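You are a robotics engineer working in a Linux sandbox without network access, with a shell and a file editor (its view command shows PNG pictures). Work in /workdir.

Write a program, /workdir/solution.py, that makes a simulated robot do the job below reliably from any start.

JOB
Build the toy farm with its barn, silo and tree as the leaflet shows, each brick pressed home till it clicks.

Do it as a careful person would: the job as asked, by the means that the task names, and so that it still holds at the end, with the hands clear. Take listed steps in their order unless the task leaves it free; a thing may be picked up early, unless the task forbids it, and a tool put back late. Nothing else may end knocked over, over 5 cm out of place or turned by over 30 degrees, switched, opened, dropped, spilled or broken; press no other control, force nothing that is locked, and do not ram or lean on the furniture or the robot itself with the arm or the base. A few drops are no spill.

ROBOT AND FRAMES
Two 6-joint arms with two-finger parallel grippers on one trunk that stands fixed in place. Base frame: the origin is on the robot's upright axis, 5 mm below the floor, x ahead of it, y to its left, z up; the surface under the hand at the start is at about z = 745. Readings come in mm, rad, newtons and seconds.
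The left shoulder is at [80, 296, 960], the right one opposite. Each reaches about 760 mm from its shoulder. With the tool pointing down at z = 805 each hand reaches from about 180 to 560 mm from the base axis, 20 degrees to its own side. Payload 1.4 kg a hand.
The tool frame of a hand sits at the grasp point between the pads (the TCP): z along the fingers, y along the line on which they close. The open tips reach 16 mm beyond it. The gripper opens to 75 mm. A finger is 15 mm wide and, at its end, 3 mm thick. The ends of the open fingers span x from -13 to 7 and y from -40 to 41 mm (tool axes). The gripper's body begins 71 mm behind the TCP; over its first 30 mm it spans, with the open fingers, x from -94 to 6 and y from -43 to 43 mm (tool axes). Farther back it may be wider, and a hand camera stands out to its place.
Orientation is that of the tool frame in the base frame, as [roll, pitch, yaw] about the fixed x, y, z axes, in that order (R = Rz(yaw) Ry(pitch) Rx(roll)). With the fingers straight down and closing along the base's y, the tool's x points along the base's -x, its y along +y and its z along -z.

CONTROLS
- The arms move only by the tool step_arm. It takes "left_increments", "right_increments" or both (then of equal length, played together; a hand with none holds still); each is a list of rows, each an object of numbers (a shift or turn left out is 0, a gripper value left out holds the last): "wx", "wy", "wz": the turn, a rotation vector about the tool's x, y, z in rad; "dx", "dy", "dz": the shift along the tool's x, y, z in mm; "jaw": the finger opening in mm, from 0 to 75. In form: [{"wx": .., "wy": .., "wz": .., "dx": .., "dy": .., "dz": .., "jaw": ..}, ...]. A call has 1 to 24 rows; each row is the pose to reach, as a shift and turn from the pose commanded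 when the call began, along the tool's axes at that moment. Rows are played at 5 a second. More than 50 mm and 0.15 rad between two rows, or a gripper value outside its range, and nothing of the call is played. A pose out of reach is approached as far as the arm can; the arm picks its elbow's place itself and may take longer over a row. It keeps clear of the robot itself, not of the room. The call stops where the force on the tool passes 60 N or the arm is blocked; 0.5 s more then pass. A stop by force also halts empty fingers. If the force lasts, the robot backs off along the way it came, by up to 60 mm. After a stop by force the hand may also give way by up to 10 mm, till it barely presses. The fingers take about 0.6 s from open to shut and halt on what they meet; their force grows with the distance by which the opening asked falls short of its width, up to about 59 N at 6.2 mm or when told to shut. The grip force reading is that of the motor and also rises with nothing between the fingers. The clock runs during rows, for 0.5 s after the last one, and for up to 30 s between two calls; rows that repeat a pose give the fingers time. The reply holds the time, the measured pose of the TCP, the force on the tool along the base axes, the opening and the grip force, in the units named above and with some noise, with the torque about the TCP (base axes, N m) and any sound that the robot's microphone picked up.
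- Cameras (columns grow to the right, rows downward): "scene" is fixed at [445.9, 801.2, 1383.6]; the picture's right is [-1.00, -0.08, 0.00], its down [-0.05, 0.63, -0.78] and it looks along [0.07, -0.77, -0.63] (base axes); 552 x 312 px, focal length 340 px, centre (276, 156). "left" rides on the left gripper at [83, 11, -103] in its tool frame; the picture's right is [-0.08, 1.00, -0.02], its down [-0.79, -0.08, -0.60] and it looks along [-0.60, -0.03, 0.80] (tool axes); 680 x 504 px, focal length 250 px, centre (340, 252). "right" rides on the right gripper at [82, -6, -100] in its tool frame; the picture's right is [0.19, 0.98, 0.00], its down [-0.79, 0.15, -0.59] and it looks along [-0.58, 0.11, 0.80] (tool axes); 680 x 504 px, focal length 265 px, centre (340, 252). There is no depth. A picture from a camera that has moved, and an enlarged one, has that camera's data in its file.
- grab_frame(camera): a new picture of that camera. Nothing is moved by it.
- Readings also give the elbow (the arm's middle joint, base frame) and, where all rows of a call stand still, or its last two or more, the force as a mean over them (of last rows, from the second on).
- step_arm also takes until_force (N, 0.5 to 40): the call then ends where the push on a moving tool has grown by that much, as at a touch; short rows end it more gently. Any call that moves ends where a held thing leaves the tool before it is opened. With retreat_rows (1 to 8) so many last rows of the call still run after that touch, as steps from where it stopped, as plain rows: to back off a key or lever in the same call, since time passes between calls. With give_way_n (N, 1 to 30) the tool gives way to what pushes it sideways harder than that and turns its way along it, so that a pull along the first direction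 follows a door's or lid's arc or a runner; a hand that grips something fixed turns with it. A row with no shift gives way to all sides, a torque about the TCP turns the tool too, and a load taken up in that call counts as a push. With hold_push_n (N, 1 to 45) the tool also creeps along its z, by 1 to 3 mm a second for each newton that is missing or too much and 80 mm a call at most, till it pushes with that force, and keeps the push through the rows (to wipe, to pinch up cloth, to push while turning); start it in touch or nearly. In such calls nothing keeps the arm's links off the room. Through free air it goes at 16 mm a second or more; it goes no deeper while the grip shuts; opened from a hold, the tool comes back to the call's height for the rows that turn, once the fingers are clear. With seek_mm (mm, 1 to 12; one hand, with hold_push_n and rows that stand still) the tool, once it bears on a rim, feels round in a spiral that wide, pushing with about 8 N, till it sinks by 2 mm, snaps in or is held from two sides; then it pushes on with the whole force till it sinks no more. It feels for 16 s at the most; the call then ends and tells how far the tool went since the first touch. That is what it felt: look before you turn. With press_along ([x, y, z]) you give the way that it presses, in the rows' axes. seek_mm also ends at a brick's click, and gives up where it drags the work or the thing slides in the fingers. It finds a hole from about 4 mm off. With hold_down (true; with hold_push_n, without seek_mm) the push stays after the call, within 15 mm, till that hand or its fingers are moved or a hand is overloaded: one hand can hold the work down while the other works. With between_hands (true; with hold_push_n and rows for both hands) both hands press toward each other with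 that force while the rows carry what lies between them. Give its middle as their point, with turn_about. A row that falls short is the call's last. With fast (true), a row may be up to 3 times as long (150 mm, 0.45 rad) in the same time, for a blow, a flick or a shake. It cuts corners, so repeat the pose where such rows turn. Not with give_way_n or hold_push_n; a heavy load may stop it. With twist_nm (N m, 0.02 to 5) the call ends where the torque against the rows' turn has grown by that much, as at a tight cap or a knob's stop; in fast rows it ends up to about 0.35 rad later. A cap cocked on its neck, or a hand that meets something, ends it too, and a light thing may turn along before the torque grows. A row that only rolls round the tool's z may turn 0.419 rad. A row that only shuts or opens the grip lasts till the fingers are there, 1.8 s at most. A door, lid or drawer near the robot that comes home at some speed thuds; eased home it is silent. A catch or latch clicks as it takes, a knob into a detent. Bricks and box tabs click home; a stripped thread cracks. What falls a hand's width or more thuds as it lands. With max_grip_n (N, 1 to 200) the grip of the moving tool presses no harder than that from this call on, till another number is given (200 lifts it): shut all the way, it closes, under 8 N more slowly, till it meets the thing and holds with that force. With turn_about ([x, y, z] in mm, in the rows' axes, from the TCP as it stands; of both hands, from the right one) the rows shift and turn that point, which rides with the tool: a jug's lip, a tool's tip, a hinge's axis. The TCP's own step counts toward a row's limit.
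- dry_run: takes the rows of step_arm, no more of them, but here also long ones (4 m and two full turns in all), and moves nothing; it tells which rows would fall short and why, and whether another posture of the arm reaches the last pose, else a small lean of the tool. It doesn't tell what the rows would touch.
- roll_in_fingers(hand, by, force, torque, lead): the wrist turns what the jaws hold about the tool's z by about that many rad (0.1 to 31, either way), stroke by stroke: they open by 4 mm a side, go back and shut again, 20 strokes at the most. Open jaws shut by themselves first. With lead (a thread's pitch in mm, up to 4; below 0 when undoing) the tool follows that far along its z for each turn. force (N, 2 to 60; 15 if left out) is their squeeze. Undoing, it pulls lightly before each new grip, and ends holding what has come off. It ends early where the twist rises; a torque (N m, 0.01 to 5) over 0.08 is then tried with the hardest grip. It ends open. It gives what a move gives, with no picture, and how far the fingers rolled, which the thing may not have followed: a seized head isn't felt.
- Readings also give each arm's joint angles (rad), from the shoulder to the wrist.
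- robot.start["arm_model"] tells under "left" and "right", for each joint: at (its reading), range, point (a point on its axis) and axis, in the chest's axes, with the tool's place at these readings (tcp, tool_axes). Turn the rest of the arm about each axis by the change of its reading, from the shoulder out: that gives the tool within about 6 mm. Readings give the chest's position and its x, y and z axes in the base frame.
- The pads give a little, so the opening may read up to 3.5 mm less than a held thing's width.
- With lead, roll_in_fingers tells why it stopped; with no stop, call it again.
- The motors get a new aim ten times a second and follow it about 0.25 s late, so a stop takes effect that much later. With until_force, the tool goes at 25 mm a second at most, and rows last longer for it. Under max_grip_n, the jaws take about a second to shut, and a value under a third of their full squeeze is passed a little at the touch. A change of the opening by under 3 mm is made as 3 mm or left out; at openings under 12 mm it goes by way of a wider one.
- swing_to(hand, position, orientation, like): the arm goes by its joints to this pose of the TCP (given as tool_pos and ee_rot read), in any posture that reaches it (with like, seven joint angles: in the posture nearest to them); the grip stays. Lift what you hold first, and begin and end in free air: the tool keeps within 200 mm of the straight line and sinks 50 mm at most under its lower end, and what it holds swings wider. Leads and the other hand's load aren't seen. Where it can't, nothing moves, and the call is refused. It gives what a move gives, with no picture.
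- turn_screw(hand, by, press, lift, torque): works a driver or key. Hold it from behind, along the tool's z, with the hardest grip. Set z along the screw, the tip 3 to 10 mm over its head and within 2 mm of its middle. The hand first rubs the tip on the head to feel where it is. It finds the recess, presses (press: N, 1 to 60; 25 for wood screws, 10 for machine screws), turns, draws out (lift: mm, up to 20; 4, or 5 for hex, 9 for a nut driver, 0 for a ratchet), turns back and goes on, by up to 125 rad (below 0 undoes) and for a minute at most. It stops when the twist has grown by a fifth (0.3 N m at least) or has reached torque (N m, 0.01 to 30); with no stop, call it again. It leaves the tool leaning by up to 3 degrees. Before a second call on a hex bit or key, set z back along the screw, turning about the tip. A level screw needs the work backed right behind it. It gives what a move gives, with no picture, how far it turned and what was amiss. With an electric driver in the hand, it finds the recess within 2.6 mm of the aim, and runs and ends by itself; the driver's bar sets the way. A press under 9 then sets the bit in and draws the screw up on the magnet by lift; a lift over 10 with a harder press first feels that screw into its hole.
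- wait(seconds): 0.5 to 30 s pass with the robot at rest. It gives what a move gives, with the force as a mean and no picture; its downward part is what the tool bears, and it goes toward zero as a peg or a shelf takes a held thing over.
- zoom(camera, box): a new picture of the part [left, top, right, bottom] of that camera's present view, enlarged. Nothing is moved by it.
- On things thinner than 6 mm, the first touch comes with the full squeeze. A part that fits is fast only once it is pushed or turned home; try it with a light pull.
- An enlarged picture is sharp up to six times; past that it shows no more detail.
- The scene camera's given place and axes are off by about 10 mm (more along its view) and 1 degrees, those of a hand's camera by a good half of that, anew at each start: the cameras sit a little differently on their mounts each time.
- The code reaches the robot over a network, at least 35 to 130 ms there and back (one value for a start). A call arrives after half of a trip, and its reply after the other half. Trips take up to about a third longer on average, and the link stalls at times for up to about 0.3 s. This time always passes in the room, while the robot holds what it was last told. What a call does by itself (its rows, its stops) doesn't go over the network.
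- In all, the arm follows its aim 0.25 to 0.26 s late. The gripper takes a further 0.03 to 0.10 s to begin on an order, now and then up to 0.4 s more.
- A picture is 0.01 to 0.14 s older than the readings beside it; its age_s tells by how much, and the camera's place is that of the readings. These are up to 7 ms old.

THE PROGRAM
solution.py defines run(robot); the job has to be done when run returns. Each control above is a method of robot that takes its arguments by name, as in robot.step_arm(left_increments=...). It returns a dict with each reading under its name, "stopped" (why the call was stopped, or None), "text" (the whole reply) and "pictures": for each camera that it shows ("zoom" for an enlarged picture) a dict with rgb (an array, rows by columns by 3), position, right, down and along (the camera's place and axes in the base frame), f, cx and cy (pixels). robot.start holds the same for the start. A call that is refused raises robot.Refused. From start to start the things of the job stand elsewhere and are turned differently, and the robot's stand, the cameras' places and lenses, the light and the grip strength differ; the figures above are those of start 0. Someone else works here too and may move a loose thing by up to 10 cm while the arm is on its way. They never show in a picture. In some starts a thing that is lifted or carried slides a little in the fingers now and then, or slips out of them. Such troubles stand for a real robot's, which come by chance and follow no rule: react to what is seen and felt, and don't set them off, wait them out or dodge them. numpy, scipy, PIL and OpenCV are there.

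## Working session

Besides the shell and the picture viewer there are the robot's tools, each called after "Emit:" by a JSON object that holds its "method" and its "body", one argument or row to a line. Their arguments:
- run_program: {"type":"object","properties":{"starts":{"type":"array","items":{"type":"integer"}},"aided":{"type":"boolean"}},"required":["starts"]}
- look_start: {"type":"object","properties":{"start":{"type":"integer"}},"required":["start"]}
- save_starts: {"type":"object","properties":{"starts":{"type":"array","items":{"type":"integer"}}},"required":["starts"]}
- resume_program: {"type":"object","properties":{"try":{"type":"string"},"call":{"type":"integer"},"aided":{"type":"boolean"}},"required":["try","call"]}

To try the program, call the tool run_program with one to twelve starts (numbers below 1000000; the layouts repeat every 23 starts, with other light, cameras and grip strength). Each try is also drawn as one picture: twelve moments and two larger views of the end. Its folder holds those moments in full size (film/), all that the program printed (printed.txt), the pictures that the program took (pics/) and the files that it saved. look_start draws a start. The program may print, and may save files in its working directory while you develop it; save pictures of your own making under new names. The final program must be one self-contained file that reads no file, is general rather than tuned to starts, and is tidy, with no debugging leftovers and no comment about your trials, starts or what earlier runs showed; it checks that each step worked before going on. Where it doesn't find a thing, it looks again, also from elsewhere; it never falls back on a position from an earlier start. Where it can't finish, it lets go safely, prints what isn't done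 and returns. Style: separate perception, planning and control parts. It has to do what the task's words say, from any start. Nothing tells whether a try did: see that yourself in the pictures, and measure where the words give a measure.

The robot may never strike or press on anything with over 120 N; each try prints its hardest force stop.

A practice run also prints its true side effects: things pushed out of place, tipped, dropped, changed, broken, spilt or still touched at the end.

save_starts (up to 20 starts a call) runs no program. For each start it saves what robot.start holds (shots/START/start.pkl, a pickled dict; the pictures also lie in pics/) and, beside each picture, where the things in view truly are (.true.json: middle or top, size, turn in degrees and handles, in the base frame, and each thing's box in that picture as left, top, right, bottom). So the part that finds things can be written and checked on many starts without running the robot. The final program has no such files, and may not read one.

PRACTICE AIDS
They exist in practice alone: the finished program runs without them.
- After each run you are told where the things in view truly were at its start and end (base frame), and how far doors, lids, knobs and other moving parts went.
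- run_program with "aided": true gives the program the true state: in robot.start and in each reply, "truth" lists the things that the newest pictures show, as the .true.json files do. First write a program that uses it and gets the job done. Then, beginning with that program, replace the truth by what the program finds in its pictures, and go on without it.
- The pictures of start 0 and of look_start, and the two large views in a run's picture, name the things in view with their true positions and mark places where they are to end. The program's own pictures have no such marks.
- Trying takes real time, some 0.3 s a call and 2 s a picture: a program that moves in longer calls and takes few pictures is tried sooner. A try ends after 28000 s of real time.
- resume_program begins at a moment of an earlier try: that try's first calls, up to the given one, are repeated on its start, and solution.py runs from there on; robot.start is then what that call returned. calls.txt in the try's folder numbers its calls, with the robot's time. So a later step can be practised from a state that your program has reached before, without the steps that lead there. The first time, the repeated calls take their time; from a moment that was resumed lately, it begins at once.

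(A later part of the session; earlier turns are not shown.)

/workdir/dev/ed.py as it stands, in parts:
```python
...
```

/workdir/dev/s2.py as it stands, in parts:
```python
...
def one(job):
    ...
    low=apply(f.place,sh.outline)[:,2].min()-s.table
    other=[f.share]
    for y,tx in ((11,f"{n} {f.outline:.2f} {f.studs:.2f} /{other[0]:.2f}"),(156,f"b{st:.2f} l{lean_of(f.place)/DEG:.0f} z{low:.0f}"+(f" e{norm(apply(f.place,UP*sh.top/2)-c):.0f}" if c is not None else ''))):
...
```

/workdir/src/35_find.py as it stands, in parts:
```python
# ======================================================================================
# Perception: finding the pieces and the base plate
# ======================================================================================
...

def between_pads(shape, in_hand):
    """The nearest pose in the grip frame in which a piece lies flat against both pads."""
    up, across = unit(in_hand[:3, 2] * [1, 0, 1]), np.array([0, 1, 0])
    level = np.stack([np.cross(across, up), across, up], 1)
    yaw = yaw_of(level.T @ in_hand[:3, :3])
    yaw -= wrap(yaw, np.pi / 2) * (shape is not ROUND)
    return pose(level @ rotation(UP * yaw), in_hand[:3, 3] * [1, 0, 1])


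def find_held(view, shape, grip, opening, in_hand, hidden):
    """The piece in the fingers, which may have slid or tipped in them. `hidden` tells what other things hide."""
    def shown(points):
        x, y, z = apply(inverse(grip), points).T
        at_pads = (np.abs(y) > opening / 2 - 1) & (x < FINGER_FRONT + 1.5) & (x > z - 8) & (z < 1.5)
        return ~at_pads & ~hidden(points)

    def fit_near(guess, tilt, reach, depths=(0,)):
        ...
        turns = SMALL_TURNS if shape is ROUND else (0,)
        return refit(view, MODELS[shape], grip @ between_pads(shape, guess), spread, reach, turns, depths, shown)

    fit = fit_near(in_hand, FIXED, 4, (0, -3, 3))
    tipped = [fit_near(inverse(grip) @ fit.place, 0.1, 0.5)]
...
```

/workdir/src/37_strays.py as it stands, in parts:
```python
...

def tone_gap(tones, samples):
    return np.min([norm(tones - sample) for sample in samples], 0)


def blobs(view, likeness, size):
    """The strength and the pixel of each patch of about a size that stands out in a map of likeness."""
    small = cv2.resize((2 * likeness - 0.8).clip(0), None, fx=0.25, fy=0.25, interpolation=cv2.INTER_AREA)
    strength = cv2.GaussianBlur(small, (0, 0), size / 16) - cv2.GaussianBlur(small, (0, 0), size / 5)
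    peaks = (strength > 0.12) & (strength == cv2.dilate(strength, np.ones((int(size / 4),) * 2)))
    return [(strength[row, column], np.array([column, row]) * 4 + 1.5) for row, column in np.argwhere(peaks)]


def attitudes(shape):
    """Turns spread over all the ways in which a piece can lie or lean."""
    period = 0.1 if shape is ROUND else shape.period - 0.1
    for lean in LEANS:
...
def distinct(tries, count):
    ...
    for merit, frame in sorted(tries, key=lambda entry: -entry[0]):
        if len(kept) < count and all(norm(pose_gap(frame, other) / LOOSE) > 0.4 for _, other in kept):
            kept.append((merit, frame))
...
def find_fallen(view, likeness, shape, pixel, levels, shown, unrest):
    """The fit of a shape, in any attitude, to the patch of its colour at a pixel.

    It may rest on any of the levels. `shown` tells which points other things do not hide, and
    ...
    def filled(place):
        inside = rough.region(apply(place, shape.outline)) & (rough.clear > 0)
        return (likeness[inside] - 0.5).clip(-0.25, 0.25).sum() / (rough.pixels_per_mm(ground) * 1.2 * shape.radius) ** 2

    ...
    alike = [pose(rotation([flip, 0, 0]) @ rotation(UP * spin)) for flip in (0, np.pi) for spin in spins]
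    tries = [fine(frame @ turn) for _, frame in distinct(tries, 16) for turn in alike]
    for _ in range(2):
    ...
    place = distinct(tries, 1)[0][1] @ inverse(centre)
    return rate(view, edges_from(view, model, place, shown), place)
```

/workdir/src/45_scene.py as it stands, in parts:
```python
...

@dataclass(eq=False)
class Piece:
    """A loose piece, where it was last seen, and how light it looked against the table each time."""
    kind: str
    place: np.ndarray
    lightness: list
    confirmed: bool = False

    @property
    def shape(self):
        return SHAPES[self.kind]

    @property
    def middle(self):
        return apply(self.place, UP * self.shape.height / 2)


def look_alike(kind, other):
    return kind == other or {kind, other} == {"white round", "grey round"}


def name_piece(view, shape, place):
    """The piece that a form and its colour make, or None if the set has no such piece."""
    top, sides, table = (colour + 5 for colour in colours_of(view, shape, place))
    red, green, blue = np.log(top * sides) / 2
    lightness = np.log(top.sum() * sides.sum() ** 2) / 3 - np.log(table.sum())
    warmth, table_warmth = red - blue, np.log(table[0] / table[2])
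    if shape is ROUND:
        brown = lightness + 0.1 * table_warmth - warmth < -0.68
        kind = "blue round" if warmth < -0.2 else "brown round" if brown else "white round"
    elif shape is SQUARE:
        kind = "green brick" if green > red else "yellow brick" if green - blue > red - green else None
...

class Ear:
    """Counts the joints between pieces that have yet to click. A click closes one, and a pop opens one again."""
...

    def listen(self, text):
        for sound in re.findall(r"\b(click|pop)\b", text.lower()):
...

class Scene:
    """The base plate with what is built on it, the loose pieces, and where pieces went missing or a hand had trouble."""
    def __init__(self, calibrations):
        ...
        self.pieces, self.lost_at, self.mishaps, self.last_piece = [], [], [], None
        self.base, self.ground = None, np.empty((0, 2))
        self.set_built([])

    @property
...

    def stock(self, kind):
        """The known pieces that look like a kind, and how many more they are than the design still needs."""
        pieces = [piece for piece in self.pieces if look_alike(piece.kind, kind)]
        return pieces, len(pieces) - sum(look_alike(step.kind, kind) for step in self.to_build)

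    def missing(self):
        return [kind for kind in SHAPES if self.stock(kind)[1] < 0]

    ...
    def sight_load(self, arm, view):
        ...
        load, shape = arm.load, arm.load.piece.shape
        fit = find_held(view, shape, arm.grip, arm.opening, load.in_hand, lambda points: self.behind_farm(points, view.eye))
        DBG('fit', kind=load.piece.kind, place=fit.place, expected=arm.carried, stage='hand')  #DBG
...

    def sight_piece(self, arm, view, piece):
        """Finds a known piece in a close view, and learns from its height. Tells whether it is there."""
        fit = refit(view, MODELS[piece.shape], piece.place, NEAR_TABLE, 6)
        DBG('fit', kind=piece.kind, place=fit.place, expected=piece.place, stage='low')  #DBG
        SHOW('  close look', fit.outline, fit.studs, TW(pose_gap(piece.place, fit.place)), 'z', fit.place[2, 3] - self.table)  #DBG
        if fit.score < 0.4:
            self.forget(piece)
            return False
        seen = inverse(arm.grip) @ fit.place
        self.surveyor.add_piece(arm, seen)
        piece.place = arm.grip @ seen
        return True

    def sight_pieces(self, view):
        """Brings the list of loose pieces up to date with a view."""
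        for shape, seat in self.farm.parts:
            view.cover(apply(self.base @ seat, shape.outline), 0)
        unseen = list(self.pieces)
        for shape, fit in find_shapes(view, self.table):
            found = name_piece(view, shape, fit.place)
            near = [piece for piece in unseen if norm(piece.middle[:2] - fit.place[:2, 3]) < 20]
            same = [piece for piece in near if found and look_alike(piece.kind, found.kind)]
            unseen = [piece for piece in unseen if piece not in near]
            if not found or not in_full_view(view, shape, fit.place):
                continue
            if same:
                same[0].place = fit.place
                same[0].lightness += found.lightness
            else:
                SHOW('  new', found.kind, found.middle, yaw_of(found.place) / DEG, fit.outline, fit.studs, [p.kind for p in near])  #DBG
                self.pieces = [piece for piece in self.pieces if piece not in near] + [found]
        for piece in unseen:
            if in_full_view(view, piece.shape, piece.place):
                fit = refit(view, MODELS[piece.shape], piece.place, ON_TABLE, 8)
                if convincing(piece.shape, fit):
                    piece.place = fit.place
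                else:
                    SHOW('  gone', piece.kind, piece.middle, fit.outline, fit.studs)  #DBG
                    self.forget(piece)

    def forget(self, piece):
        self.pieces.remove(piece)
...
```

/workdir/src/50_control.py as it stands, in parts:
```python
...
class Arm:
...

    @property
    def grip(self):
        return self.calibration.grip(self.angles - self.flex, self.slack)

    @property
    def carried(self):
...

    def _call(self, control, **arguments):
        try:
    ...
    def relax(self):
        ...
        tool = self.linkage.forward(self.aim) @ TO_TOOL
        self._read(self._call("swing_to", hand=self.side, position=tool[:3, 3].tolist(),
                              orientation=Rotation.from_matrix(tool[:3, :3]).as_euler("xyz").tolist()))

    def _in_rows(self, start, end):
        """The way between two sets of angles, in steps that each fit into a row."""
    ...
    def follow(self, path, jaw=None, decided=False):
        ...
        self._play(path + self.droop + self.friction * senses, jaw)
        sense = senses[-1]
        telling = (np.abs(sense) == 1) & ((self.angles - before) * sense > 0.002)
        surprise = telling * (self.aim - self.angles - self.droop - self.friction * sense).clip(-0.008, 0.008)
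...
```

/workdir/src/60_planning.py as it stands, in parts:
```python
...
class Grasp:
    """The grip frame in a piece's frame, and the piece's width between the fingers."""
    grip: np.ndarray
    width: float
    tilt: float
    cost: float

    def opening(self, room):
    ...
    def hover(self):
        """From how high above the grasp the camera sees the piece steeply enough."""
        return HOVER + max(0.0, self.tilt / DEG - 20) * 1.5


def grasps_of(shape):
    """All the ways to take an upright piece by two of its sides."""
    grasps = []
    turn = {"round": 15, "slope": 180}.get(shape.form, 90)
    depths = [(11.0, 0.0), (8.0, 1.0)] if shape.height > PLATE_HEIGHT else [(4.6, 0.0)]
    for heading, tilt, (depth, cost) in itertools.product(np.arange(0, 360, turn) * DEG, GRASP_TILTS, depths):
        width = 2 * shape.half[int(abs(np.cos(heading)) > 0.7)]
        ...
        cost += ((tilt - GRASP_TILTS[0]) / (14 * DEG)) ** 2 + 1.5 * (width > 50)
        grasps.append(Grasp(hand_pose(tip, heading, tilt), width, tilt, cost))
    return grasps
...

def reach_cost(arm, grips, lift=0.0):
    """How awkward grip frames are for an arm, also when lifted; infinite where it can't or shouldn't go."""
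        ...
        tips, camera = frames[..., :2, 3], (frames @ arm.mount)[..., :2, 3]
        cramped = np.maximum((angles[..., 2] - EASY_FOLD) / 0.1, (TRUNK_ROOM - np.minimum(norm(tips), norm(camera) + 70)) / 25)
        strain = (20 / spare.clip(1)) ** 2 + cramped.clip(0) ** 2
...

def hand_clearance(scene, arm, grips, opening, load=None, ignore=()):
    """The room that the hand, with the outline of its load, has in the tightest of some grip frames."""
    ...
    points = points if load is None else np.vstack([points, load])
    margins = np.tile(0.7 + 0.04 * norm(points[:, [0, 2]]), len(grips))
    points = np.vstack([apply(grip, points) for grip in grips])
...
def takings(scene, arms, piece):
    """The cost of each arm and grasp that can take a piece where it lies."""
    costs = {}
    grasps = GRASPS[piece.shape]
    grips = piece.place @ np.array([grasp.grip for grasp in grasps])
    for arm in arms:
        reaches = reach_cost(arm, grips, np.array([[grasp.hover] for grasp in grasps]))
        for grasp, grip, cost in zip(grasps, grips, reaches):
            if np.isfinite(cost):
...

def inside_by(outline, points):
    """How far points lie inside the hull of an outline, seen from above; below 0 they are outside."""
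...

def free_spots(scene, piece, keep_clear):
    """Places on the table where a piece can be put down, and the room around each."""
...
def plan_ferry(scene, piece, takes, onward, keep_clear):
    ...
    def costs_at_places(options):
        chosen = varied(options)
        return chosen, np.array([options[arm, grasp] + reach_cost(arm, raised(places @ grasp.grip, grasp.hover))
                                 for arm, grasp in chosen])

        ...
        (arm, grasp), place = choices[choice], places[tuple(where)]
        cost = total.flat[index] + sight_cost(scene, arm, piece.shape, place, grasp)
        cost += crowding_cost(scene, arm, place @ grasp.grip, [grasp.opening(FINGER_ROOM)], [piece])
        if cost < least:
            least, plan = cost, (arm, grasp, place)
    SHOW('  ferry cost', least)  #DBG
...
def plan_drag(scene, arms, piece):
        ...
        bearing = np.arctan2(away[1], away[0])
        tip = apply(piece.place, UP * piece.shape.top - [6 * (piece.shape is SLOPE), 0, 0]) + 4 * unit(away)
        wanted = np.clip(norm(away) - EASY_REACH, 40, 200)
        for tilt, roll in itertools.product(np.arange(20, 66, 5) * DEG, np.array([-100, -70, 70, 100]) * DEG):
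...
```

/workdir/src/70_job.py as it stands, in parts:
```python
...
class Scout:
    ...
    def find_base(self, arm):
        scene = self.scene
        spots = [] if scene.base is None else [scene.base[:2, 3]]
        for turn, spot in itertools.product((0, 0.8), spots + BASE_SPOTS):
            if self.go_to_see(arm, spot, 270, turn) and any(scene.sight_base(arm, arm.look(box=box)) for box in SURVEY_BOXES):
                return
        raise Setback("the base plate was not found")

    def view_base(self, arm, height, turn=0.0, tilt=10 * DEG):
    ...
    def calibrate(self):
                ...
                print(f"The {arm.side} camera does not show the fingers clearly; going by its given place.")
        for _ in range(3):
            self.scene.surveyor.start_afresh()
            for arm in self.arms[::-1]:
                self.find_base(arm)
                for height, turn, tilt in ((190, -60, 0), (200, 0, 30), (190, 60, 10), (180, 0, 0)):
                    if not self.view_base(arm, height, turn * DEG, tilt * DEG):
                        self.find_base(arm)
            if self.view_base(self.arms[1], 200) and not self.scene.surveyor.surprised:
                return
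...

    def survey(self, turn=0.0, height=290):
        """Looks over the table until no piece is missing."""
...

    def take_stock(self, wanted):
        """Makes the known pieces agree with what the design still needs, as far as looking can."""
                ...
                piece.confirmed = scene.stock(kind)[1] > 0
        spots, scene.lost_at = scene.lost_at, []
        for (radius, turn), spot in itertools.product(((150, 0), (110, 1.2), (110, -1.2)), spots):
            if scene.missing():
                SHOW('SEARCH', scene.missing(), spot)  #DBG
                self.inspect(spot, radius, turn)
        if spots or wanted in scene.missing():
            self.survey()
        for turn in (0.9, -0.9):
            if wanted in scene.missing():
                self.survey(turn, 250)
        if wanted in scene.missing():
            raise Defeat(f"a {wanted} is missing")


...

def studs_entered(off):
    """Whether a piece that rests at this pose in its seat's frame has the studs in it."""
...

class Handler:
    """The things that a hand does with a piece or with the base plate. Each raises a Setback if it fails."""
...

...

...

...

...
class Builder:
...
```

View /workdir/view/a.png

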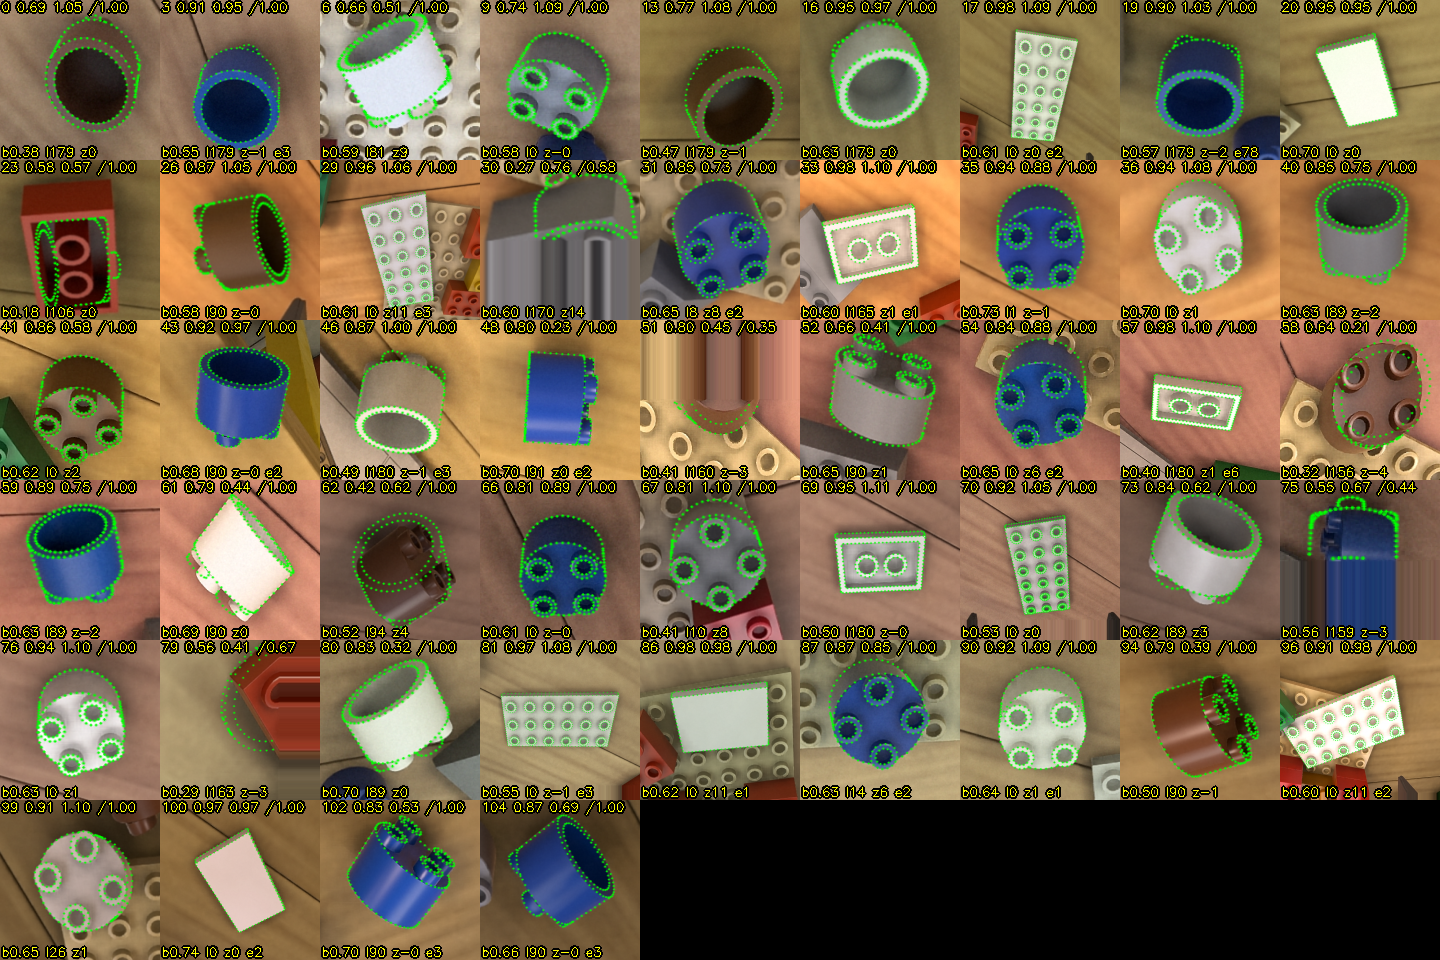

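```bash
cd /workdir && python - <<'E'
import sys; sys.path.insert(0,'dev')
from ed import *
sub('src/37_strays.py',"LOOSE) > 0.4 for","LOOSE) > 0.55 for")
sub('src/37_strays.py',"distinct(tries, 16) for turn in alike]","distinct(tries, 20) for turn in alike]")
sub('src/37_strays.py',"* 1.2 * shape.radius) ** 2","* 1.4 * shape.radius) ** 2")
sub('dev/s2.py',"other=[f.share]","other=[m[v.region(apply(f.place,sh.corners))].mean()]\n    if f.share<.9 or (f.outline>.8 and other[0]>.7 and len(sys.argv)>3): return None")
E
cd dev; OMP_NUM_THREADS=1 timeout 570 python s2.py 2 "range(107)" doubtful
```

```text
13 time 8.094667801490196 16.283512592315674 mean score 0.75460255
```

View /workdir/view/a.png

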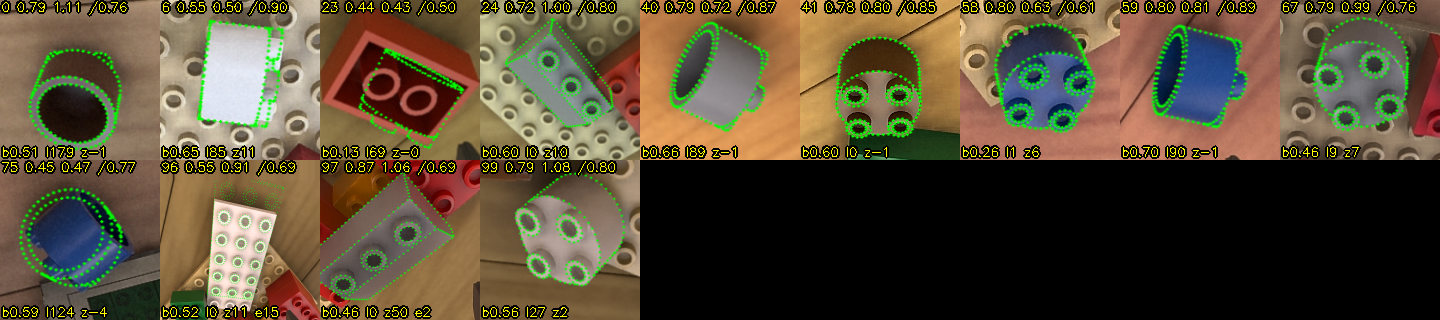

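```bash
cd /workdir && W=150 dev/tr.sh 027_start100 538 546 | grep -v "in hand\|close look\|approach"; echo; W=150 dev/tr.sh 027_start59 584 592 | grep -v "in hand\|close look\|approach"; echo; W=150 dev/tr.sh 027_start59 630 660 | grep -v "close look\|approach\|sighting"; grep -h -B3 "out of reach" runs/027_start10[34]/trace.txt | cut -c1-260 | head -12
```

```text
[538 648s] aligned [-0.55, 1.11, 5.66, 0.14, 0.15, -0.41]
[541 650s] aligned [0.11, -0.22, 5.55, -0.17, -0.02, -0.46]
[542 652s] TEXT step_arm ['heard: pop, click, click']
[543 652s] touch blue round [0.51, -0.98, -0.81, -0.02, 0.06, -0.15] [1 -0.7 7.1]
[544 654s] released [-1.8 1.2 -0.3 0.3 0.4 -0 ] 39.6
[545 655s] PICK white round left [568.7 525.3 748.3] tilt 24.0 width 31.5

[585 681s] aligned [-0.69, 0.71, 8.84, 0.13, -0.25, 0.08]
[587 682s] aligned [1.53, -0.68, 9.36, -0.17, -0.7, 0.11]
[588 684s] TEXT step_arm ['heard: pop, click, click']
[589 684s] touch blue round [0.78, 0.1, -0.49, 0.34, 0.33, -0.19] [-1.3 -0.1 8.3]
[590 686s] released [-1 0.2 -0.6 0.1 0.1 0 ] 39.6
[591 687s] PICK white round right [293 -314 752.1] tilt 24.0 width 31.5

[633 733s] in hand 0.64 0.83 [0.1 -0 -0.1 0 0 0 ]
[633 733s] aligned [-5.84, -6.59, 41.79, -1.46, 0.3, -0.36]
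[640 738s] in hand 0.64 0.8 [0 -0 -0.1 -0.1 0 -0.2]
[640 738s] aligned [-5.77, -5.95, 44.15, -1.81, -0.2, -0.12]
[642 740s] in hand 0.68 0.77 [0 -0 -0 -0.1 0 -0.1]
[642 740s] touch white round [0.25, 0.15, 1.24, 1.19, -3.38, 0.14] [1.4 3 6.4]
[642 740s] missed
[645 743s] TEXT step_arm ['heard: pop']
[651 747s] in hand 0.59 0.86 [-0.1 0 0.1 0.1 0 0.2]
[651 747s] aligned [2.04, 0.44, 2.1, 0.27, -0.53, -0.07]
[653 749s] in hand 0.39 0.87 [-1.1 0.1 1.3 -0 0 -0.1]
[653 749s] touch white round [0.13, -0.97, 0.01, 0.07, 0.12, 0.35] [-2.5 -3.2 3.7]
[654 750s] TEXT step_arm ['heard: click, click']
[655 750s] slid in hand 0.69 0.79 [0.2 0.3 0.1 0.5 -0.5 0.1]
[655 750s] in hand 0.69 0.89 [1.1 -0.1 -1.5 0 0.7 0 ]
[655 750s] press 12 [0.37, 0.14, 0.28, 0.63, -0.24, 0.1] [0 0.4 9.7]
[656 752s] released [1.7 0.4 -0.2 0.2 -0.4 0 ] 40.0
[657 753s] PICK white round right [347.1 -220.5 751.4] tilt 24.0 width 31.5
[187 242s]   press 18 [0.4, 0.04, -0.15, -0.09, 0.07, 0.02] [ 1.2  0.4 18. ]
[188 244s]   released [-1.7 -1.6 -3.7 -0.3  0.4 -0. ] 55.7
[189 246s] PICK red brick left [217.5 472.3 743.4] tilt 16.0 width 31.5
[191 255s]   TEXT step_arm ["left hand out of reach, approached as far as the arm can: row 15 (row 15: the arm would meet the robot's body; short by 5.0 mm and 0.0 rad)"]
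[192 256s] SETBACK the left arm did not get there: out of reach
--
[240 296s]   approach True [-1.4  1.7 -0.3] 0.16
[240 296s]     settle [  0.4   2.8 -20.1  -0.1  -0.3   0.1] [ 5.2 16.7  8.3  6.   6.8  5.2] [-1.6 -4.8 -0.4 -2.2  0.8  1.2]
[241 297s]     settle [ 2.4  1.3  0.2  0.  -0.1 -0.1] [ 5.1 17.4  7.3  5.8  6.9  5.3] [-1.5 -3.3 -2.4 -1.8  0.6  1.1]
[242 298s]   TEXT step_arm ["left hand out of reach, approached as far as the arm can: row 1 (row 1: the arm would meet the robot's body; short by 6.0 mm and 0.0 rad)"]
[243 299s] SETBACK the left arm did not get there: out of reach
```

```bash
cd /workdir && W=130 dev/tr.sh 027_start59 620 634 all | grep -v "close look\|approach"; W=130 dev/tr.sh 027_start104 236 256 | grep "PICK\|SETB"; W=130 dev/tr.sh 027_start103 188 206 | grep "PICK\|SETB\|approach\|gone\|new"; cd dev; python - <<'E'
from lib import *
for r,c in (('027_start103',192),('027_start104',243)):
    b=state(r,c); a=b.arms[0]; print(a.angles,a.grip[:3,3],(a.grip@a.mount)[:3,3],reach_cost(a,a.grip))
E
```

```text
[620 724s] in hand 0.67 0.87 [-0.2 0.1 0.2 0 0 0.1]
[620 724s] aligned [-3.48, -4.38, 21.61, -0.88, 0.01, -0.25]
[620 724s] line up [0.0, 12.75, 0.0, 1.48, 0.23, -0.08] [20.4 66.9 18 80.1 88.3 95 ] [6 13.4 6.5 4.8 7.1 7.2] [-2.8 -1.1 0.1 -6.7 
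[621 724s] line up [0.0, 13.13, 0.0, 1.46, 0.22, -0.08] [20.8 65.6 18.3 80 88.2 95.1] [6 13.4 6.5 4.8 7.1 7.2] [-2.8 -1.1 0.1 -6.7
[622 725s] line up [0.0, 12.81, 0.0, 1.45, -0.21, -0.08] [19.3 66.7 18 80.2 87.7 94.9] [6 13.4 6.5 4.8 7.1 7.2] [-2.8 -1.1 0.1 -6.
[623 726s] line up [0.0, 13.89, 0.0, -1.03, -0.46, -0.08] [18.8 66.7 12.9 94 87.2 94.9] [6 13.4 6.5 4.1 7.1 7.2] [-2.8 -1.1 0.1 -8
[624 727s] line up [0.0, 13.91, 0.0, 0.67, 0.12, -0.07] [17.7 66.5 12.9 87.2 81.1 94.8] [6 13.4 6.5 3.8 6.7 7.2] [-2.8 -1.1 0.1 -7
[625 728s] line up [0.0, 15.22, 0.0, 0.89, -0.01, -0.07] [18 66.9 5.4 93.2 82.7 94.9] [6 13.4 6.5 3.4 6.7 7.2] [-2.8 -1.1 0.1 -8.2
[626 728s] line up [0.0, 17.5, 0.0, 1.74, 0.0, -0.07] [18.1 65.8 95.2 98.9 82.5 94.9] [6 13.4 6.5 3.2 6.7 7.2] [-2.8 -1.1 0.1 -8.8
[627 729s] line up [0.0, 18.2, 0.0, 1.65, -0.07, -0.07] [18.6 66.6 90.2 3.5 83.2 94.9] [6 13.4 6.5 3.5 6.7 7.2] [-2.8 -1.1 0.1 -8.
[628 730s] line up [0.0, 18.99, 0.0, 1.95, -0.01, -0.07] [17.9 65.6 87.9 4.5 82.8 94.9] [6 13.4 6.5 3.5 6.7 7.2] [-2.8 -1.1 0.1 -8
[629 731s] line up [0.0, 20.9, 0.0, 2.67, -0.3, -0.07] [17.1 65.3 78.3 10.1 83 94.7] [6 13.4 6.5 3.7 6.7 7.2] [-2.8 -1.1 0.1 -7.8 
[630 732s] line up [0.0, 23.75, 0.0, 2.75, -0.31, -0.07] [17.6 64.9 64.1 22.2 82.9 94.8] [6 13.4 6.5 3.5 6.7 7.2] [-2.8 -1.1 0.1 -
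[631 732s] line up [0.0, 25.64, 0.0, 0.88, -0.31, -0.07] [17.4 65.6 53.5 38.2 82.9 94.8] [6 13.4 6.5 3.2 6.7 7.2] [-2.8 -1.1 0.1 -
[633 733s] in hand 0.64 0.83 [0.1 -0 -0.1 0 0 0 ]
[633 733s] aligned [-5.84, -6.59, 41.79, -1.46, 0.3, -0.36]
[633 733s] line up [0.0, 27.72, 0.0, 1.29, -0.07, -0.11] [17.1 64 46.7 43.3 82.9 93.1] [6 13.4 6.5 3.2 6.7 7.2] [-2.8 -1.1 0.1 -10
[634 734s] line up [0.0, 30.35, 0.0, 2.45, -0.08, -0.13] [17.3 63.5 33.6 50.5 83 94.7] [6 13.4 6.5 3.2 6.7 7.2] [-2.8 -1.1 0.1 -10
[238 291s] PICK red brick left [258.5 424.1 744 ] tilt 8.0 width 47.5
[243 299s] SETBACK the left arm did not get there: out of reach
[245 301s] PICK red brick left [257.1 425.8 743.7] tilt 8.0 width 31.5
[189 246s] PICK red brick left [217.5 472.3 743.4] tilt 16.0 width 31.5
[191 255s] TEXT step_arm ["left hand out of reach, approached as far as the arm can: row 15 (row 15: the arm would meet the robot'
[192 256s] SETBACK the left arm did not get there: out of reach
[194 258s] PICK red brick left [252.3 204.5 743 ] tilt 16.0 width 47.5
[196 262s] gone red brick [252.3 204.5 743 ] 0.32 0.45
[196 262s] approach False [0 0 0.] 0.0
[196 262s] SETBACK the red brick is not where it was
[200 268s] new red brick [252.1 204 743 ] 25.26 0.86 0.94 []
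[200 268s] PICK red brick left [217.5 472.3 743.4] tilt 16.0 width 31.5
[203 275s] approach True [0.2 1.3 -1 ] 0.03
[-0.78  0.09  2.48  0.45  1.8   0.92] [217.22 470.28 789.04] [216.41 365.58 881.6 ] 1.1849101885948918
[-0.61  0.22  2.5   0.25  1.52 -0.16] [253.36 423.81 757.12] [157.5  389.45 866.14] 0.35459583672856165
```

```bash
cd /workdir && python - <<'E'
import sys; sys.path.insert(0,'dev')
from ed import *
# ---- perception
between('src/35_find.py','def between_pads','def find_held','''def between_pads(shape, in_hand):
    """The nearest pose in the grip frame in which a piece lies flat against both pads."""
    across, centre = in_hand[1, :3], pose(None, UP * shape.top / 2)
    squared = np.sign(across) * (np.abs(across) == np.abs(across).max())
    if shape is ROUND and not squared[2]:
        squared = unit(across * [1, 1, 0])
    turn = Rotation.align_vectors(across[None], squared[None])[0].as_matrix()
    return pose(in_hand[:3, :3] @ turn, (in_hand @ centre)[:3, 3] * [1, 0, 1]) @ inverse(centre)


''')
sub('src/35_find.py',"    turn = Rotation.align_vectors(across[None], squared[None])[0].as_matrix()\n","    turn = rotation(unit(np.cross(squared, across)) * np.arccos(min(squared @ across, 1)))\n")
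sub('src/37_strays.py','''    """The fit of a shape, in any attitude, to the patch of its colour at a pixel.
''','''    """The pose of a shape that fits the patch of its colour at a pixel, or None.
''')
sub('src/37_strays.py','''    return rate(view, edges_from(view, model, place, shown), place)
''','''    edges = edges_from(view, model, place, shown)
    fit = rate(view, edges, place)
    in_view = fit.share * len(edges) / len(edges_from(view, model, place))
    SHOW('  fallen', fit.outline, fit.studs, 'in view', in_view, 'filled', filled(place), 'unrest', unrest(place), 'lean', lean_of(place) / DEG, place[:3, 3])  #DBG
    DBG('fit', kind=[kind for kind in SHAPES if SHAPES[kind] is shape][0], place=place, expected=place, stage='stray')  #DBG
    return place if fit.outline > 0.6 and in_view > 0.6 and filled(place) > 0.05 and unrest(place) < 5 else None
''')
sub('src/37_strays.py',"(strength > 0.12)","(strength > 0.17)")

f='src/45_scene.py'
between(f,'@dataclass(eq=False)\nclass Piece','def name_piece','''@dataclass(eq=False)
class Piece:
    """A loose piece, where it was last seen, and how light it looked against the table each time.

    A stray is one that does not stand upright on the table.
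    """
    kind: str
    place: np.ndarray
    lightness: list
    confirmed: bool = False
    stray: bool = False

    @property
    def shape(self):
        return SHAPES[self.kind]

    @property
    def middle(self):
        return apply(self.place, UP * self.shape.height / 2)


def looks(kind):
    """White and grey rounds can only be told apart side by side."""
    return "white round" if kind == "grey round" else kind


def lightness_of(top, sides, table):
    return np.log((top + 5).sum() * (sides + 5).sum() ** 2) / 3 - np.log((table + 5).sum())


''')
between(f,'def name_piece','    warmth, table_warmth','''def name_piece(shape, colours):
    """The kind that a form and its colours make, or None if the set has no such piece."""
    top, sides, table = (colour + 5 for colour in colours)
    red, green, blue = np.log(top * sides) / 2
''')
sub(f,"brown = lightness + 0.1","brown = lightness_of(*colours) + 0.1")
between(f,'''        kind = "blue round" if warmth''','class Ear','''        return "blue round" if warmth < -0.2 else "brown round" if brown else "white round"
    if shape is SQUARE:
        return "green brick" if green > red else "yellow brick" if green - blue > red - green else None
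    kind, right = {WALL: ("red brick", red - green > 0.25), BEAM: ("green beam", green > red),
                   SLOPE: ("grey slope", -0.2 < red - green < 0.4), LOFT: ("white plate", warmth < 0.6),
                   TILE: ("white tile", top.min() > table.min() * 1.2 and warmth < 0.6)}[shape]
    return kind if right else None


''')
between(f,'''    def listen(self, text):''','class Scene','''    def note(self, sound):
        self.count(1 if sound == "pop" else -1)
        self.clicked |= sound == "click"

    def listen(self, text):
        for sound in re.findall(r"\\b(click|pop)\\b", text.lower()):
            self.note(sound)


''')
sub(f,"""        self.base, self.ground = None, np.empty((0, 2))
""","""        self.base, self.ground = None, np.empty((0, 2))
        self.tones = {looks(kind): [] for kind in SHAPES}
""")
sub(f,"""        pieces = [piece for piece in self.pieces if look_alike(piece.kind, kind)]
        return pieces, len(pieces) - sum(look_alike(step.kind, kind) for step in self.to_build)""","""        pieces = [piece for piece in self.pieces if piece.kind == looks(kind)]
        return pieces, len(pieces) - sum(looks(step.kind) == looks(kind) for step in self.to_build)""")
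sub(f,"return [kind for kind in SHAPES if self.stock(kind)[1] < 0]","return [kind for kind in self.tones if self.stock(kind)[1] < 0]")
between(f,'    def sight_piece(self','    def forget','''    def sight_piece(self, arm, view, piece):
        """Finds a known piece in a close view, and learns from its height. Tells whether it is there."""
        spread, turns = (AS_IT_LAY, (0,)) if piece.stray else (NEAR_TABLE, SMALL_TURNS)
        fit = refit(view, MODELS[piece.shape], piece.place, spread, 6, turns, shown=self.shown_in(view))
        DBG('fit', kind=piece.kind, place=fit.place, expected=piece.place, stage='low')  #DBG
        SHOW('  close look', fit.outline, fit.studs, TW(pose_gap(piece.place, fit.place)), 'z', fit.place[2, 3] - self.table)  #DBG
        if max(fit.score, fit.outline * piece.stray - 0.1) < 0.4:
            self.forget(piece)
            return False
        seen = inverse(arm.grip) @ fit.place
        if not piece.stray:
            self.surveyor.add_piece(arm, seen)
        piece.place = arm.grip @ seen
        return True

    def sight_pieces(self, view):
        """Brings the list of the pieces that stand on the table up to date with a view."""
        view = view.without([apply(self.base @ seat, shape.outline) for shape, seat in self.farm.parts])
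        unseen = list(self.pieces)
        for shape, fit in find_shapes(view, self.table):
            colours = colours_of(view, shape, fit.place)
            kind = name_piece(shape, colours)
            DBG('colour', kind=kind, place=fit.place, colours=colours, form=(shape.columns, shape.rows, shape.form))  #DBG
            near = [piece for piece in unseen if norm(piece.middle[:2] - fit.place[:2, 3]) < 20]
            unseen = [piece for piece in unseen if piece not in near]
            if not kind or not in_full_view(view, shape, fit.place) or any(piece.stray for piece in near):
                continue
            found = next((piece for piece in near if piece.kind == kind), None)
            if not found:
                found = Piece(kind, fit.place, [])
                SHOW('  new', found.kind, found.middle, yaw_of(found.place) / DEG, fit.outline, fit.studs, [p.kind for p in near])  #DBG
                self.pieces = [piece for piece in self.pieces if piece not in near] + [found]
            found.place = fit.place
            found.lightness.append(lightness_of(*colours))
            self.tones[kind] = self.tones[kind][-10:] + list(tone(np.array(colours[:2])) - tone(colours[2]))
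        for piece in unseen:
            if not piece.stray and in_full_view(view, piece.shape, piece.place):
                fit = refit(view, MODELS[piece.shape], piece.place, ON_TABLE, 8)
                if convincing(piece.shape, fit):
                    piece.place = fit.place
                else:
                    SHOW('  gone', piece.kind, piece.middle, fit.outline, fit.studs)  #DBG
                    self.forget(piece)

    def likeness(self, view, kind):
        """For each pixel, from 0 to 1, how much more it looks like a kind of piece than like what should be there."""
        clear = view.clear > 0
        plate = view.region(apply(self.base, BASE.outline), 1) & clear
        table = np.median(view.image[clear & ~plate], 0) if (clear & ~plate).mean() > 0.1 else self.table_colour
        tones = tone(view.image) - tone(table)
        strange = tone_gap(tones, tone(np.outer((1, 0.8, 0.64), table)) - tone(table))
        things = [(step.kind, self.base @ step.seat) for step in self.built] + [(piece.kind, piece.place) for piece in self.pieces]
        regions = [(view.region(apply(place, SHAPES[name].outline), 1), self.tones[looks(name)]) for name, place in things]
        for region, samples in regions + ([(plate, [np.median(tones[plate], 0)])] if plate.any() else []):
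            strange[region] = np.minimum(strange[region], tone_gap(tones[region], samples))
        self.table_colour = table
        return (clear * strange / (strange + tone_gap(tones, self.tones[kind]) + 1e-6)).astype(np.float32)

    def leads(self, view, kind):
        """The points of the table in front of which a view shows the likeliest patches of a kind's colour."""
        scale = view.pixels_per_mm(view.on_level(np.array([view.clear.shape[::-1]]) / 2, self.table)[0])
        points = view.on_level(patches(self.likeness(view, kind), SHAPES[kind], scale), self.table)
        steep = norm(points[:, :2] - view.eye[:2]) < 1.6 * (view.eye[2] - self.table)
        return points[steep & (inside_by(self.ground, points) > -150)][:2]

    def sight_stray(self, view, kind, point):
        """Looks for a piece that lies in any way, on the table or on the farm, in the line of sight to a point."""
        shape, pixel = SHAPES[kind], view.project(point)
        tops = [(apply(self.base @ seat, UP * part.top), part.radius + 15) for part, seat in self.farm.parts]
        levels = {round(top[2]) for top, reach in tops if norm(view.on_level(pixel[None], top[2] + 10) - top - 10 * UP) < reach}

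        def unrest(place):
            points = apply(place, np.vstack([shape.skin, shape.studs]))
            over = min(points[:, 2].min() - self.table, self.farm.distance(apply(inverse(self.base), points)).min())
            return max(-over, min(over, abs(self.clearance(points, np.full(len(points), -2)))))

        place = find_fallen(view, self.likeness(view, kind), shape, pixel, [self.table, *levels], self.shown_in(view), unrest)
        if place is not None:
            stray = lean_of(place) > 3 * DEG or place[2, 3] > self.table + 3
            self.pieces.append(Piece(kind, place, [lightness_of(*colours_of(view, shape, place))], stray=stray))

''')
sub(f,"""    def stock(self, kind):""","""    def shown_in(self, view):
        return lambda points: ~self.behind_farm(points, view.eye)

    def stock(self, kind):""")
sub(f,"load.in_hand, lambda points: self.behind_farm(points, view.eye))","load.in_hand, self.shown_in(view))")
sub(f,"self.tones = {looks(kind): [] for kind in SHAPES}","self.tones, self.table_colour = {looks(kind): [] for kind in SHAPES}, np.full(3, 128.0)")
sub('src/35_find.py','''def find_held(view, shape, grip, opening, in_hand, hidden):
    """The piece in the fingers, which may have slid or tipped in them. `hidden` tells what other things hide."""
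    def shown(points):''','''def find_held(view, shape, grip, opening, in_hand, shown):
    """The piece in the fingers, which may have slid or tipped in them."""
    def off_pads(points):''')
sub('src/35_find.py',"return ~at_pads & ~hidden(points)","return ~at_pads & shown(points)")
sub('src/35_find.py',"spread, reach, turns, depths, shown)\n\n    fit = fit_near","spread, reach, turns, depths, off_pads)\n\n    fit = fit_near")
f='src/37_strays.py'
between(f,'def tone_gap','def attitudes','''def tone_gap(tones, samples):
    """How far tones are from the nearest sample; with no samples, a middling way."""
    return np.min([norm(tones - sample) for sample in samples] or [0.25], 0)


def patches(likeness, shape, scale):
    """The pixels of the patches of about a shape's size that stand out in a map of likeness, the clearest first."""
    size = (16 + shape.radius) * scale / 4
    small = cv2.resize((2 * likeness - 0.8).clip(0), None, fx=0.25, fy=0.25, interpolation=cv2.INTER_AREA)
    strength = cv2.GaussianBlur(small, (0, 0), size / 4) - cv2.GaussianBlur(small, (0, 0), 0.8 * size)
    peaks = (strength > 0.17) & (strength == cv2.dilate(strength, np.ones((int(size) + 1,) * 2)))
    return np.argwhere(peaks)[np.argsort(-strength[peaks]), ::-1] * 4 + 1.5


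''')
sub(f,"LEANS =","AS_IT_LAY = np.array([20, 20, 20, 0.3 * DEG, 0.3 * DEG, 0.3 * DEG])\nLEANS =")
# inside_by moves to geometry
s=open('src/60_planning.py').read(); i=s.index('def inside_by'); j=s.index('def free_spots'); blk=s[i:j]
open('src/60_planning.py','w').write(s[:i]+s[j:]); open('src/10_geometry.py','a').write(blk)

# ---- control
f='src/50_control.py'
sub(f,"        sense = senses[-1]\n","        sense = np.where(decided & (senses[-1] == 0), np.sign(self.angles - before), senses[-1])\n")
between(f,'''        self._read(self._call("swing_to"''','    def _in_rows','''        for _ in range(3):
            reply = self._call("swing_to", hand=self.side, position=tool[:3, 3].tolist(),
                               orientation=Rotation.from_matrix(tool[:3, :3]).as_euler("xyz").tolist())
            self._read(reply)
            if not reply["stopped"]:
                break

''')

# ---- planning
f='src/60_planning.py'
sub(f,"(angles[..., 2] - EASY_FOLD) / 0.1,","(angles[..., 2] - EASY_FOLD) / 0.04,")
sub(f,'''    """The grip frame in a piece's frame, and the piece's width between the fingers."""
    grip: np.ndarray
    width: float
    tilt: float
    cost: float
''','''    """The grip frame in a piece's frame, the width between the fingers, and the piece's pose on a spot when put down."""
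    grip: np.ndarray
    width: float
    tilt: float
    cost: float
    rest: np.ndarray
''')
sub(f,'''        return HOVER + max(0.0, self.tilt / DEG - 20) * 1.5
''','''        return HOVER + max(0.0, self.tilt / DEG - 20) * 1.5

    @property
    def grips_at_rest(self):
        """The grip frames that a spot has to allow: to put the piece down, and to roll it on if it is not upright yet."""
        grip = self.rest @ self.grip
        tilt = np.clip(np.arcsin(grip[0, 2]), -GRASP_TILTS[-2], GRASP_TILTS[-2])
        return [grip, hand_pose(UP * 12, 0, -tilt)][:1 + (lean_of(self.rest) > 60 * DEG)]
''')
sub(f,"Grasp(hand_pose(tip, heading, tilt), width, tilt, cost))","Grasp(hand_pose(tip, heading, tilt), width, tilt, cost, pose()))")
sub(f,'''def reach_cost(arm''','''def best_rest(arm, shape, grip, opening):
    """The most upright pose in which a hand can put a gripped piece on the table, and the cost of what is then left to do."""
    hand, options = hand_points(opening, arm.mount), []
    for tilt in np.arange(-90, 91, 3) * DEG:
        frame = hand_pose(np.zeros(3), 0, tilt)
        rest = frame @ inverse(grip)
        outline = apply(rest, shape.outline)
        foot = np.r_[outline.mean(0)[:2], outline[:, 2].min()]
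        if (hand @ frame[2, :3] - 2 * hand_margins(hand)).min() > foot[2] - 1:
            # On this scale a box tips onto its next face at 45 and at 135 degrees.
            lean = np.arccos(unit(rest[2, :3] / np.r_[shape.half, shape.height / 2])[2]) / DEG
            options.append((10 * np.searchsorted((35, 125), lean) + lean / 10, shifted(rest, -foot)))
    return min(options, key=lambda option: option[0], default=(np.inf, None))


def righting_grasps(arm, piece):
    """Ways to take a piece however it lies, and to roll it toward upright about the line between the fingers."""
    shape, axes = piece.shape, piece.place[:3, :3].T
    outline, centre = apply(piece.place, shape.outline), apply(piece.place, UP * shape.top / 2)
    core = apply(piece.place, [-5, 0, 6]) if shape is SLOPE else piece.middle
    closings = list(zip(axes, [*2 * shape.half, shape.top]))
    if shape is ROUND:
        level = unit(np.cross(axes[2], UP + 0.01))
        closings[:2] = [(rotation(axes[2] * spin) @ level, 2 * shape.radius) for spin in np.arange(0, 180, 30) * DEG]
    grasps = []
    for (axis, width), sense in itertools.product(closings, (1, -1)):
        if abs(axis[2]) > 0.6 or width > FULLY_OPEN - 10:
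            continue
        up = unit(UP - axis * axis[2])
        frame = pose(np.stack([np.cross(sense * axis, up), sense * axis, up], 1), core + axis * (axis @ (centre - core)))
        low = apply(inverse(frame), outline).min(0)
        for tilt, (ahead, depth) in itertools.product(ROLL_TILTS, ((0, 6), (0, 1), (-0.55, 6), (0.55, 6))):
            tip = np.array([ahead * low[0] + depth * np.sin(tilt), 0, -depth * np.cos(tilt)])
            tip[2] = max(tip[2], low[2] + 1.8 + FINGER_FRONT * abs(np.sin(tilt)))
            grip = inverse(piece.place) @ frame @ hand_pose(tip, 0, tilt)
            if (shape.height == PLATE_HEIGHT if ahead else depth > 1 or shape is not ROUND):
                cost, rest = best_rest(arm, shape, grip, width + FINGER_ROOM)
                grasps.append(Grasp(grip, width, tilt, cost + 2 * tilt ** 2 + 6 * abs(axis[2]) + abs(ahead) + 2 / depth, rest))
    return [grasp for grasp in grasps if np.isfinite(grasp.cost)]


def reach_cost(arm''')
sub(f,'''def hand_clearance(scene''','''def hand_margins(points):
    """The room to keep around points of the grip frame; their places are less sure the farther they are from the tips."""
    return 0.7 + 0.04 * norm(points[:, [0, 2]])


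def hand_clearance(scene''')
sub(f,"np.tile(0.7 + 0.04 * norm(points[:, [0, 2]]), len(grips))","np.tile(hand_margins(points), len(grips))")
between(f,'''    costs = {}
    grasps = GRASPS[piece.shape]''','''        for grasp, grip, cost in zip''','''    costs = {}
    for arm in arms:
        grasps = righting_grasps(arm, piece) if piece.stray else GRASPS[piece.shape]
        grips = piece.place @ np.reshape([grasp.grip for grasp in grasps], (-1, 4, 4))
        reaches = reach_cost(arm, grips, np.array([[grasp.hover] for grasp in grasps])) if grasps else []
''')
sub(f,'''        return chosen, np.array([options[arm, grasp] + reach_cost(arm, raised(places @ grasp.grip, grasp.hover))
                                 for arm, grasp in chosen])''','''        return chosen, np.array([options[arm, grasp] + sum(reach_cost(arm, places @ grip, grasp.hover) for grip in grasp.grips_at_rest)
                                 for arm, grasp in chosen])''')
sub(f,'''        cost = total.flat[index] + sight_cost(scene, arm, piece.shape, place, grasp)
        cost += crowding_cost(scene, arm, place @ grasp.grip, [grasp.opening(FINGER_ROOM)], [piece])
        if cost < least:
            least, plan = cost, (arm, grasp, place)''','''        cost = total.flat[index] + sight_cost(scene, arm, piece.shape, place @ grasp.rest, grasp)
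        cost += sum(crowding_cost(scene, arm, place @ grip, [grasp.opening(FINGER_ROOM)], [piece]) for grip in grasp.grips_at_rest)
        if cost < least:
            least, plan = cost, (arm, grasp, place @ grasp.rest)''')
sub(f,'''        tip = apply(piece.place, UP * piece.shape.top - [6 * (piece.shape is SLOPE), 0, 0]) + 4 * unit(away)
''','''        outline = apply(piece.place, piece.shape.outline)
        tip = outline[outline[:, 2] > outline[:, 2].max() - 2].mean(0) + 4 * unit(away)
''')

# ---- job
f='src/70_job.py'
between(f,'    def survey(self','    def take_stock','''    def examine(self, arm, view, for_strays):
        """Notes the pieces in a view, and looks closer at each patch that has the colour of one that is still missing."""
        scene = self.scene
        scene.sight_pieces(view)
        for kind in scene.missing() * for_strays:
            for point in scene.leads(view, kind):
                if kind in scene.missing():
                    SHOW('  lead', kind, point)  #DBG
                    scene.sight_stray(arm.look(disc(point, 25 + 1.5 * SHAPES[kind].radius)), kind, point)

    def survey(self, turn=0.0, height=290, for_strays=False):
        """Looks over the table until no piece is missing."""
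        for number, spots in enumerate(SURVEY_SPOTS):
            for arm, (x, y) in itertools.product(self.arms[::1 if number % 2 else -1], spots):
                spot = x, y * np.sign(arm.linkage.foot[1])
                if self.scene.missing() and self.go_to_see(arm, spot, height, turn, 5 * DEG):
                    for box in SURVEY_BOXES:
                        self.examine(arm, arm.look(box=box), for_strays)

    def inspect(self, point, radius=100, turn=0.0, for_strays=False):
        arm = self.nearest_arm(point)
        if self.go_to_see(arm, point, 90 + radius, turn) or self.go_to_see(arm, point, 290, turn):
            self.examine(arm, arm.look(disc(point, radius)), for_strays)

''')
between(f,'''        spots, scene.lost_at = scene.lost_at, []''','''# ======================================================================================
# The job: handling''','''        spots, scene.lost_at = scene.lost_at, []
        for (radius, turn), spot in itertools.product(((150, 0), (110, 1.2), (110, -1.2)), spots):
            if scene.missing():
                SHOW('SEARCH', scene.missing(), spot)  #DBG
                self.inspect(spot, radius, turn, for_strays=True)
        for turn, height in ((0, 290), (0.9, 250), (-0.9, 250)):
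            if looks(wanted) in scene.missing():
                self.survey(turn, height, for_strays=True)
        if looks(wanted) in scene.missing():
            raise Defeat(f"a {wanted} is missing")


''')
sub(f,'''        scene = self.scene
        for kind in SHAPES:
            for piece in scene.stock(kind)[0]:
                if scene.stock''','''        scene = self.scene
        if not len(scene.ground):
            self.survey()
            scene.mark_ground()
        for kind in SHAPES:
            for piece in scene.stock(kind)[0]:
                if scene.stock''')
between(f,'def studs_entered','class Handler','''def studs_entered(shape, off):
    """Whether a piece that rests at this pose in its seat's frame has the studs in it."""
    height = off[2, 3] + 0.8 * max(norm(off[:2, 3]) - 0.45, 0)
    if lean_of(off) > 3 * DEG:
        height += lean_of(off) * shape.radius + 0.6
    return height < STUD_HEIGHT - 0.3


''')
sub(f,"studs_entered(raised(off, 0.3))","studs_entered(load.piece.shape, raised(off, 0.3))")
sub(f,"(studs_entered(off) or","(studs_entered(load.piece.shape, off) or")
sub(f,"            if lean_of(off) > 2.5 * DEG:\n","            if lean_of(off) > 2.5 * DEG or gap > 9:\n")
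between(f,'    def check_load','    def let_go','''    def check_load(self, arm, also=np.empty((0, 3))):
        """A view of the held piece and of some other points, or None if the piece is not seen to sit well in the fingers."""
        piece = arm.load.piece
        if arm.empty:
            raise Setback(f"the {piece.kind} has slipped out of the fingers")
        view = arm.take_picture(arm.frame_around(np.vstack([apply(arm.carried, piece.shape.outline), also])))
        return view if arm.load.grasp.fits(arm.opening) and self.scene.sight_load(arm, view) else None

''')
between(f,'    def put_down','    def drag','''    def put_down(self, arm, place):
        """Sets the held piece on the table. Unless it is known to stand there, it has to be looked for again."""
        scene, load, piece = self.scene, arm.load, arm.load.piece
        SHOW('PUT', load.piece.kind, place[:3, 3], 'lean', lean_of(place) / DEG)  #DBG
        self.scout.go(arm, raised(place @ inverse(load.in_hand), 15 + piece.stray * piece.shape.radius / 2))
        sure = self.check_load(arm)
        grip = place @ inverse(load.in_hand)
        if hand_clearance(scene, arm, [grip], load.grasp.width) < 0:
            sure, grip = False, raised(place @ load.grasp.grip, 2)
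        arm.push([raised(grip, height) for height in (14, 8, 3, 0, -1, -1)], [0, 0, 0, 1, 2, 2], load.in_hand[:3, 3])
        SHOW('  put z', arm.carried[2, 3] - place[2, 3], 'lean', lean_of(arm.carried) / DEG, bool(sure))  #DBG
        if sure and arm.carried[2, 3] > place[2, 3] + 5:
            raise Setback(f"something lies where the {piece.kind} was to go")
        piece.place = flat_pose(*arm.carried[:2, 3], scene.table, yaw_of(arm.carried))
        self.let_go(arm, load.grasp.opening(FINGER_ROOM) if sure else FULLY_OPEN)
        scene.pieces.append(piece)
        if piece.stray or not sure:
            scene.forget(piece)
        arm.move(raised(arm.grip, 30))

''')
sub(f,'''        if not scene.sight_base(arm, view, learn, before) or''','''        if not view:
            raise Setback(f"the {arm.load.piece.kind} has slipped in the fingers")
        if not scene.sight_base(arm, view, learn, before) or''')
sub(f,'''            self.press_at(arm, raised(scene.base @ grip, off[2, 3]), edge)
''','''            self.press_at(arm, raised(scene.base @ grip, max(off[2, 3], 0)), edge)
            if off[2, 3] < flush and not ear.clicked:
                ear.note("click")
''')
sub(f,"elif arm.load and arm.opening < PLATE_HEIGHT / 2:","elif arm.load and arm.empty:")
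sub('src/50_control.py','''    def _call(self, control''','''    @property
    def empty(self):
        return self.opening < 1.5

    def _call(self, control''')
sub(f,'''        if self.site is None or not about_same''','''        strays = [piece for piece in scene.pieces if piece.stray]
        if strays:
            return self.bring_nearer(strays, {}, swept_by_base(scene, 0))
        if self.site is None or not about_same''')
E
grep -n "look_alike\|mark_ground" src/*.py; grep -h "DROPPED" -B3 runs/027_start111/trace.txt | head -0; python dev/build.py; grep -h "close squarely" -B1 runs/02[578]*/trace.txt | cut -c1-120
```

```text
src/45_scene.py:250:    def mark_ground(self):
src/70_job.py:109:            scene.mark_ground()
2694 lines
[368 512s]   gripped 0.0 [ 2.9 -0.3 17.8  0.3  0.2  0. ]
[370 514s] SETBACK the fingers did not close squarely on the green brick
```

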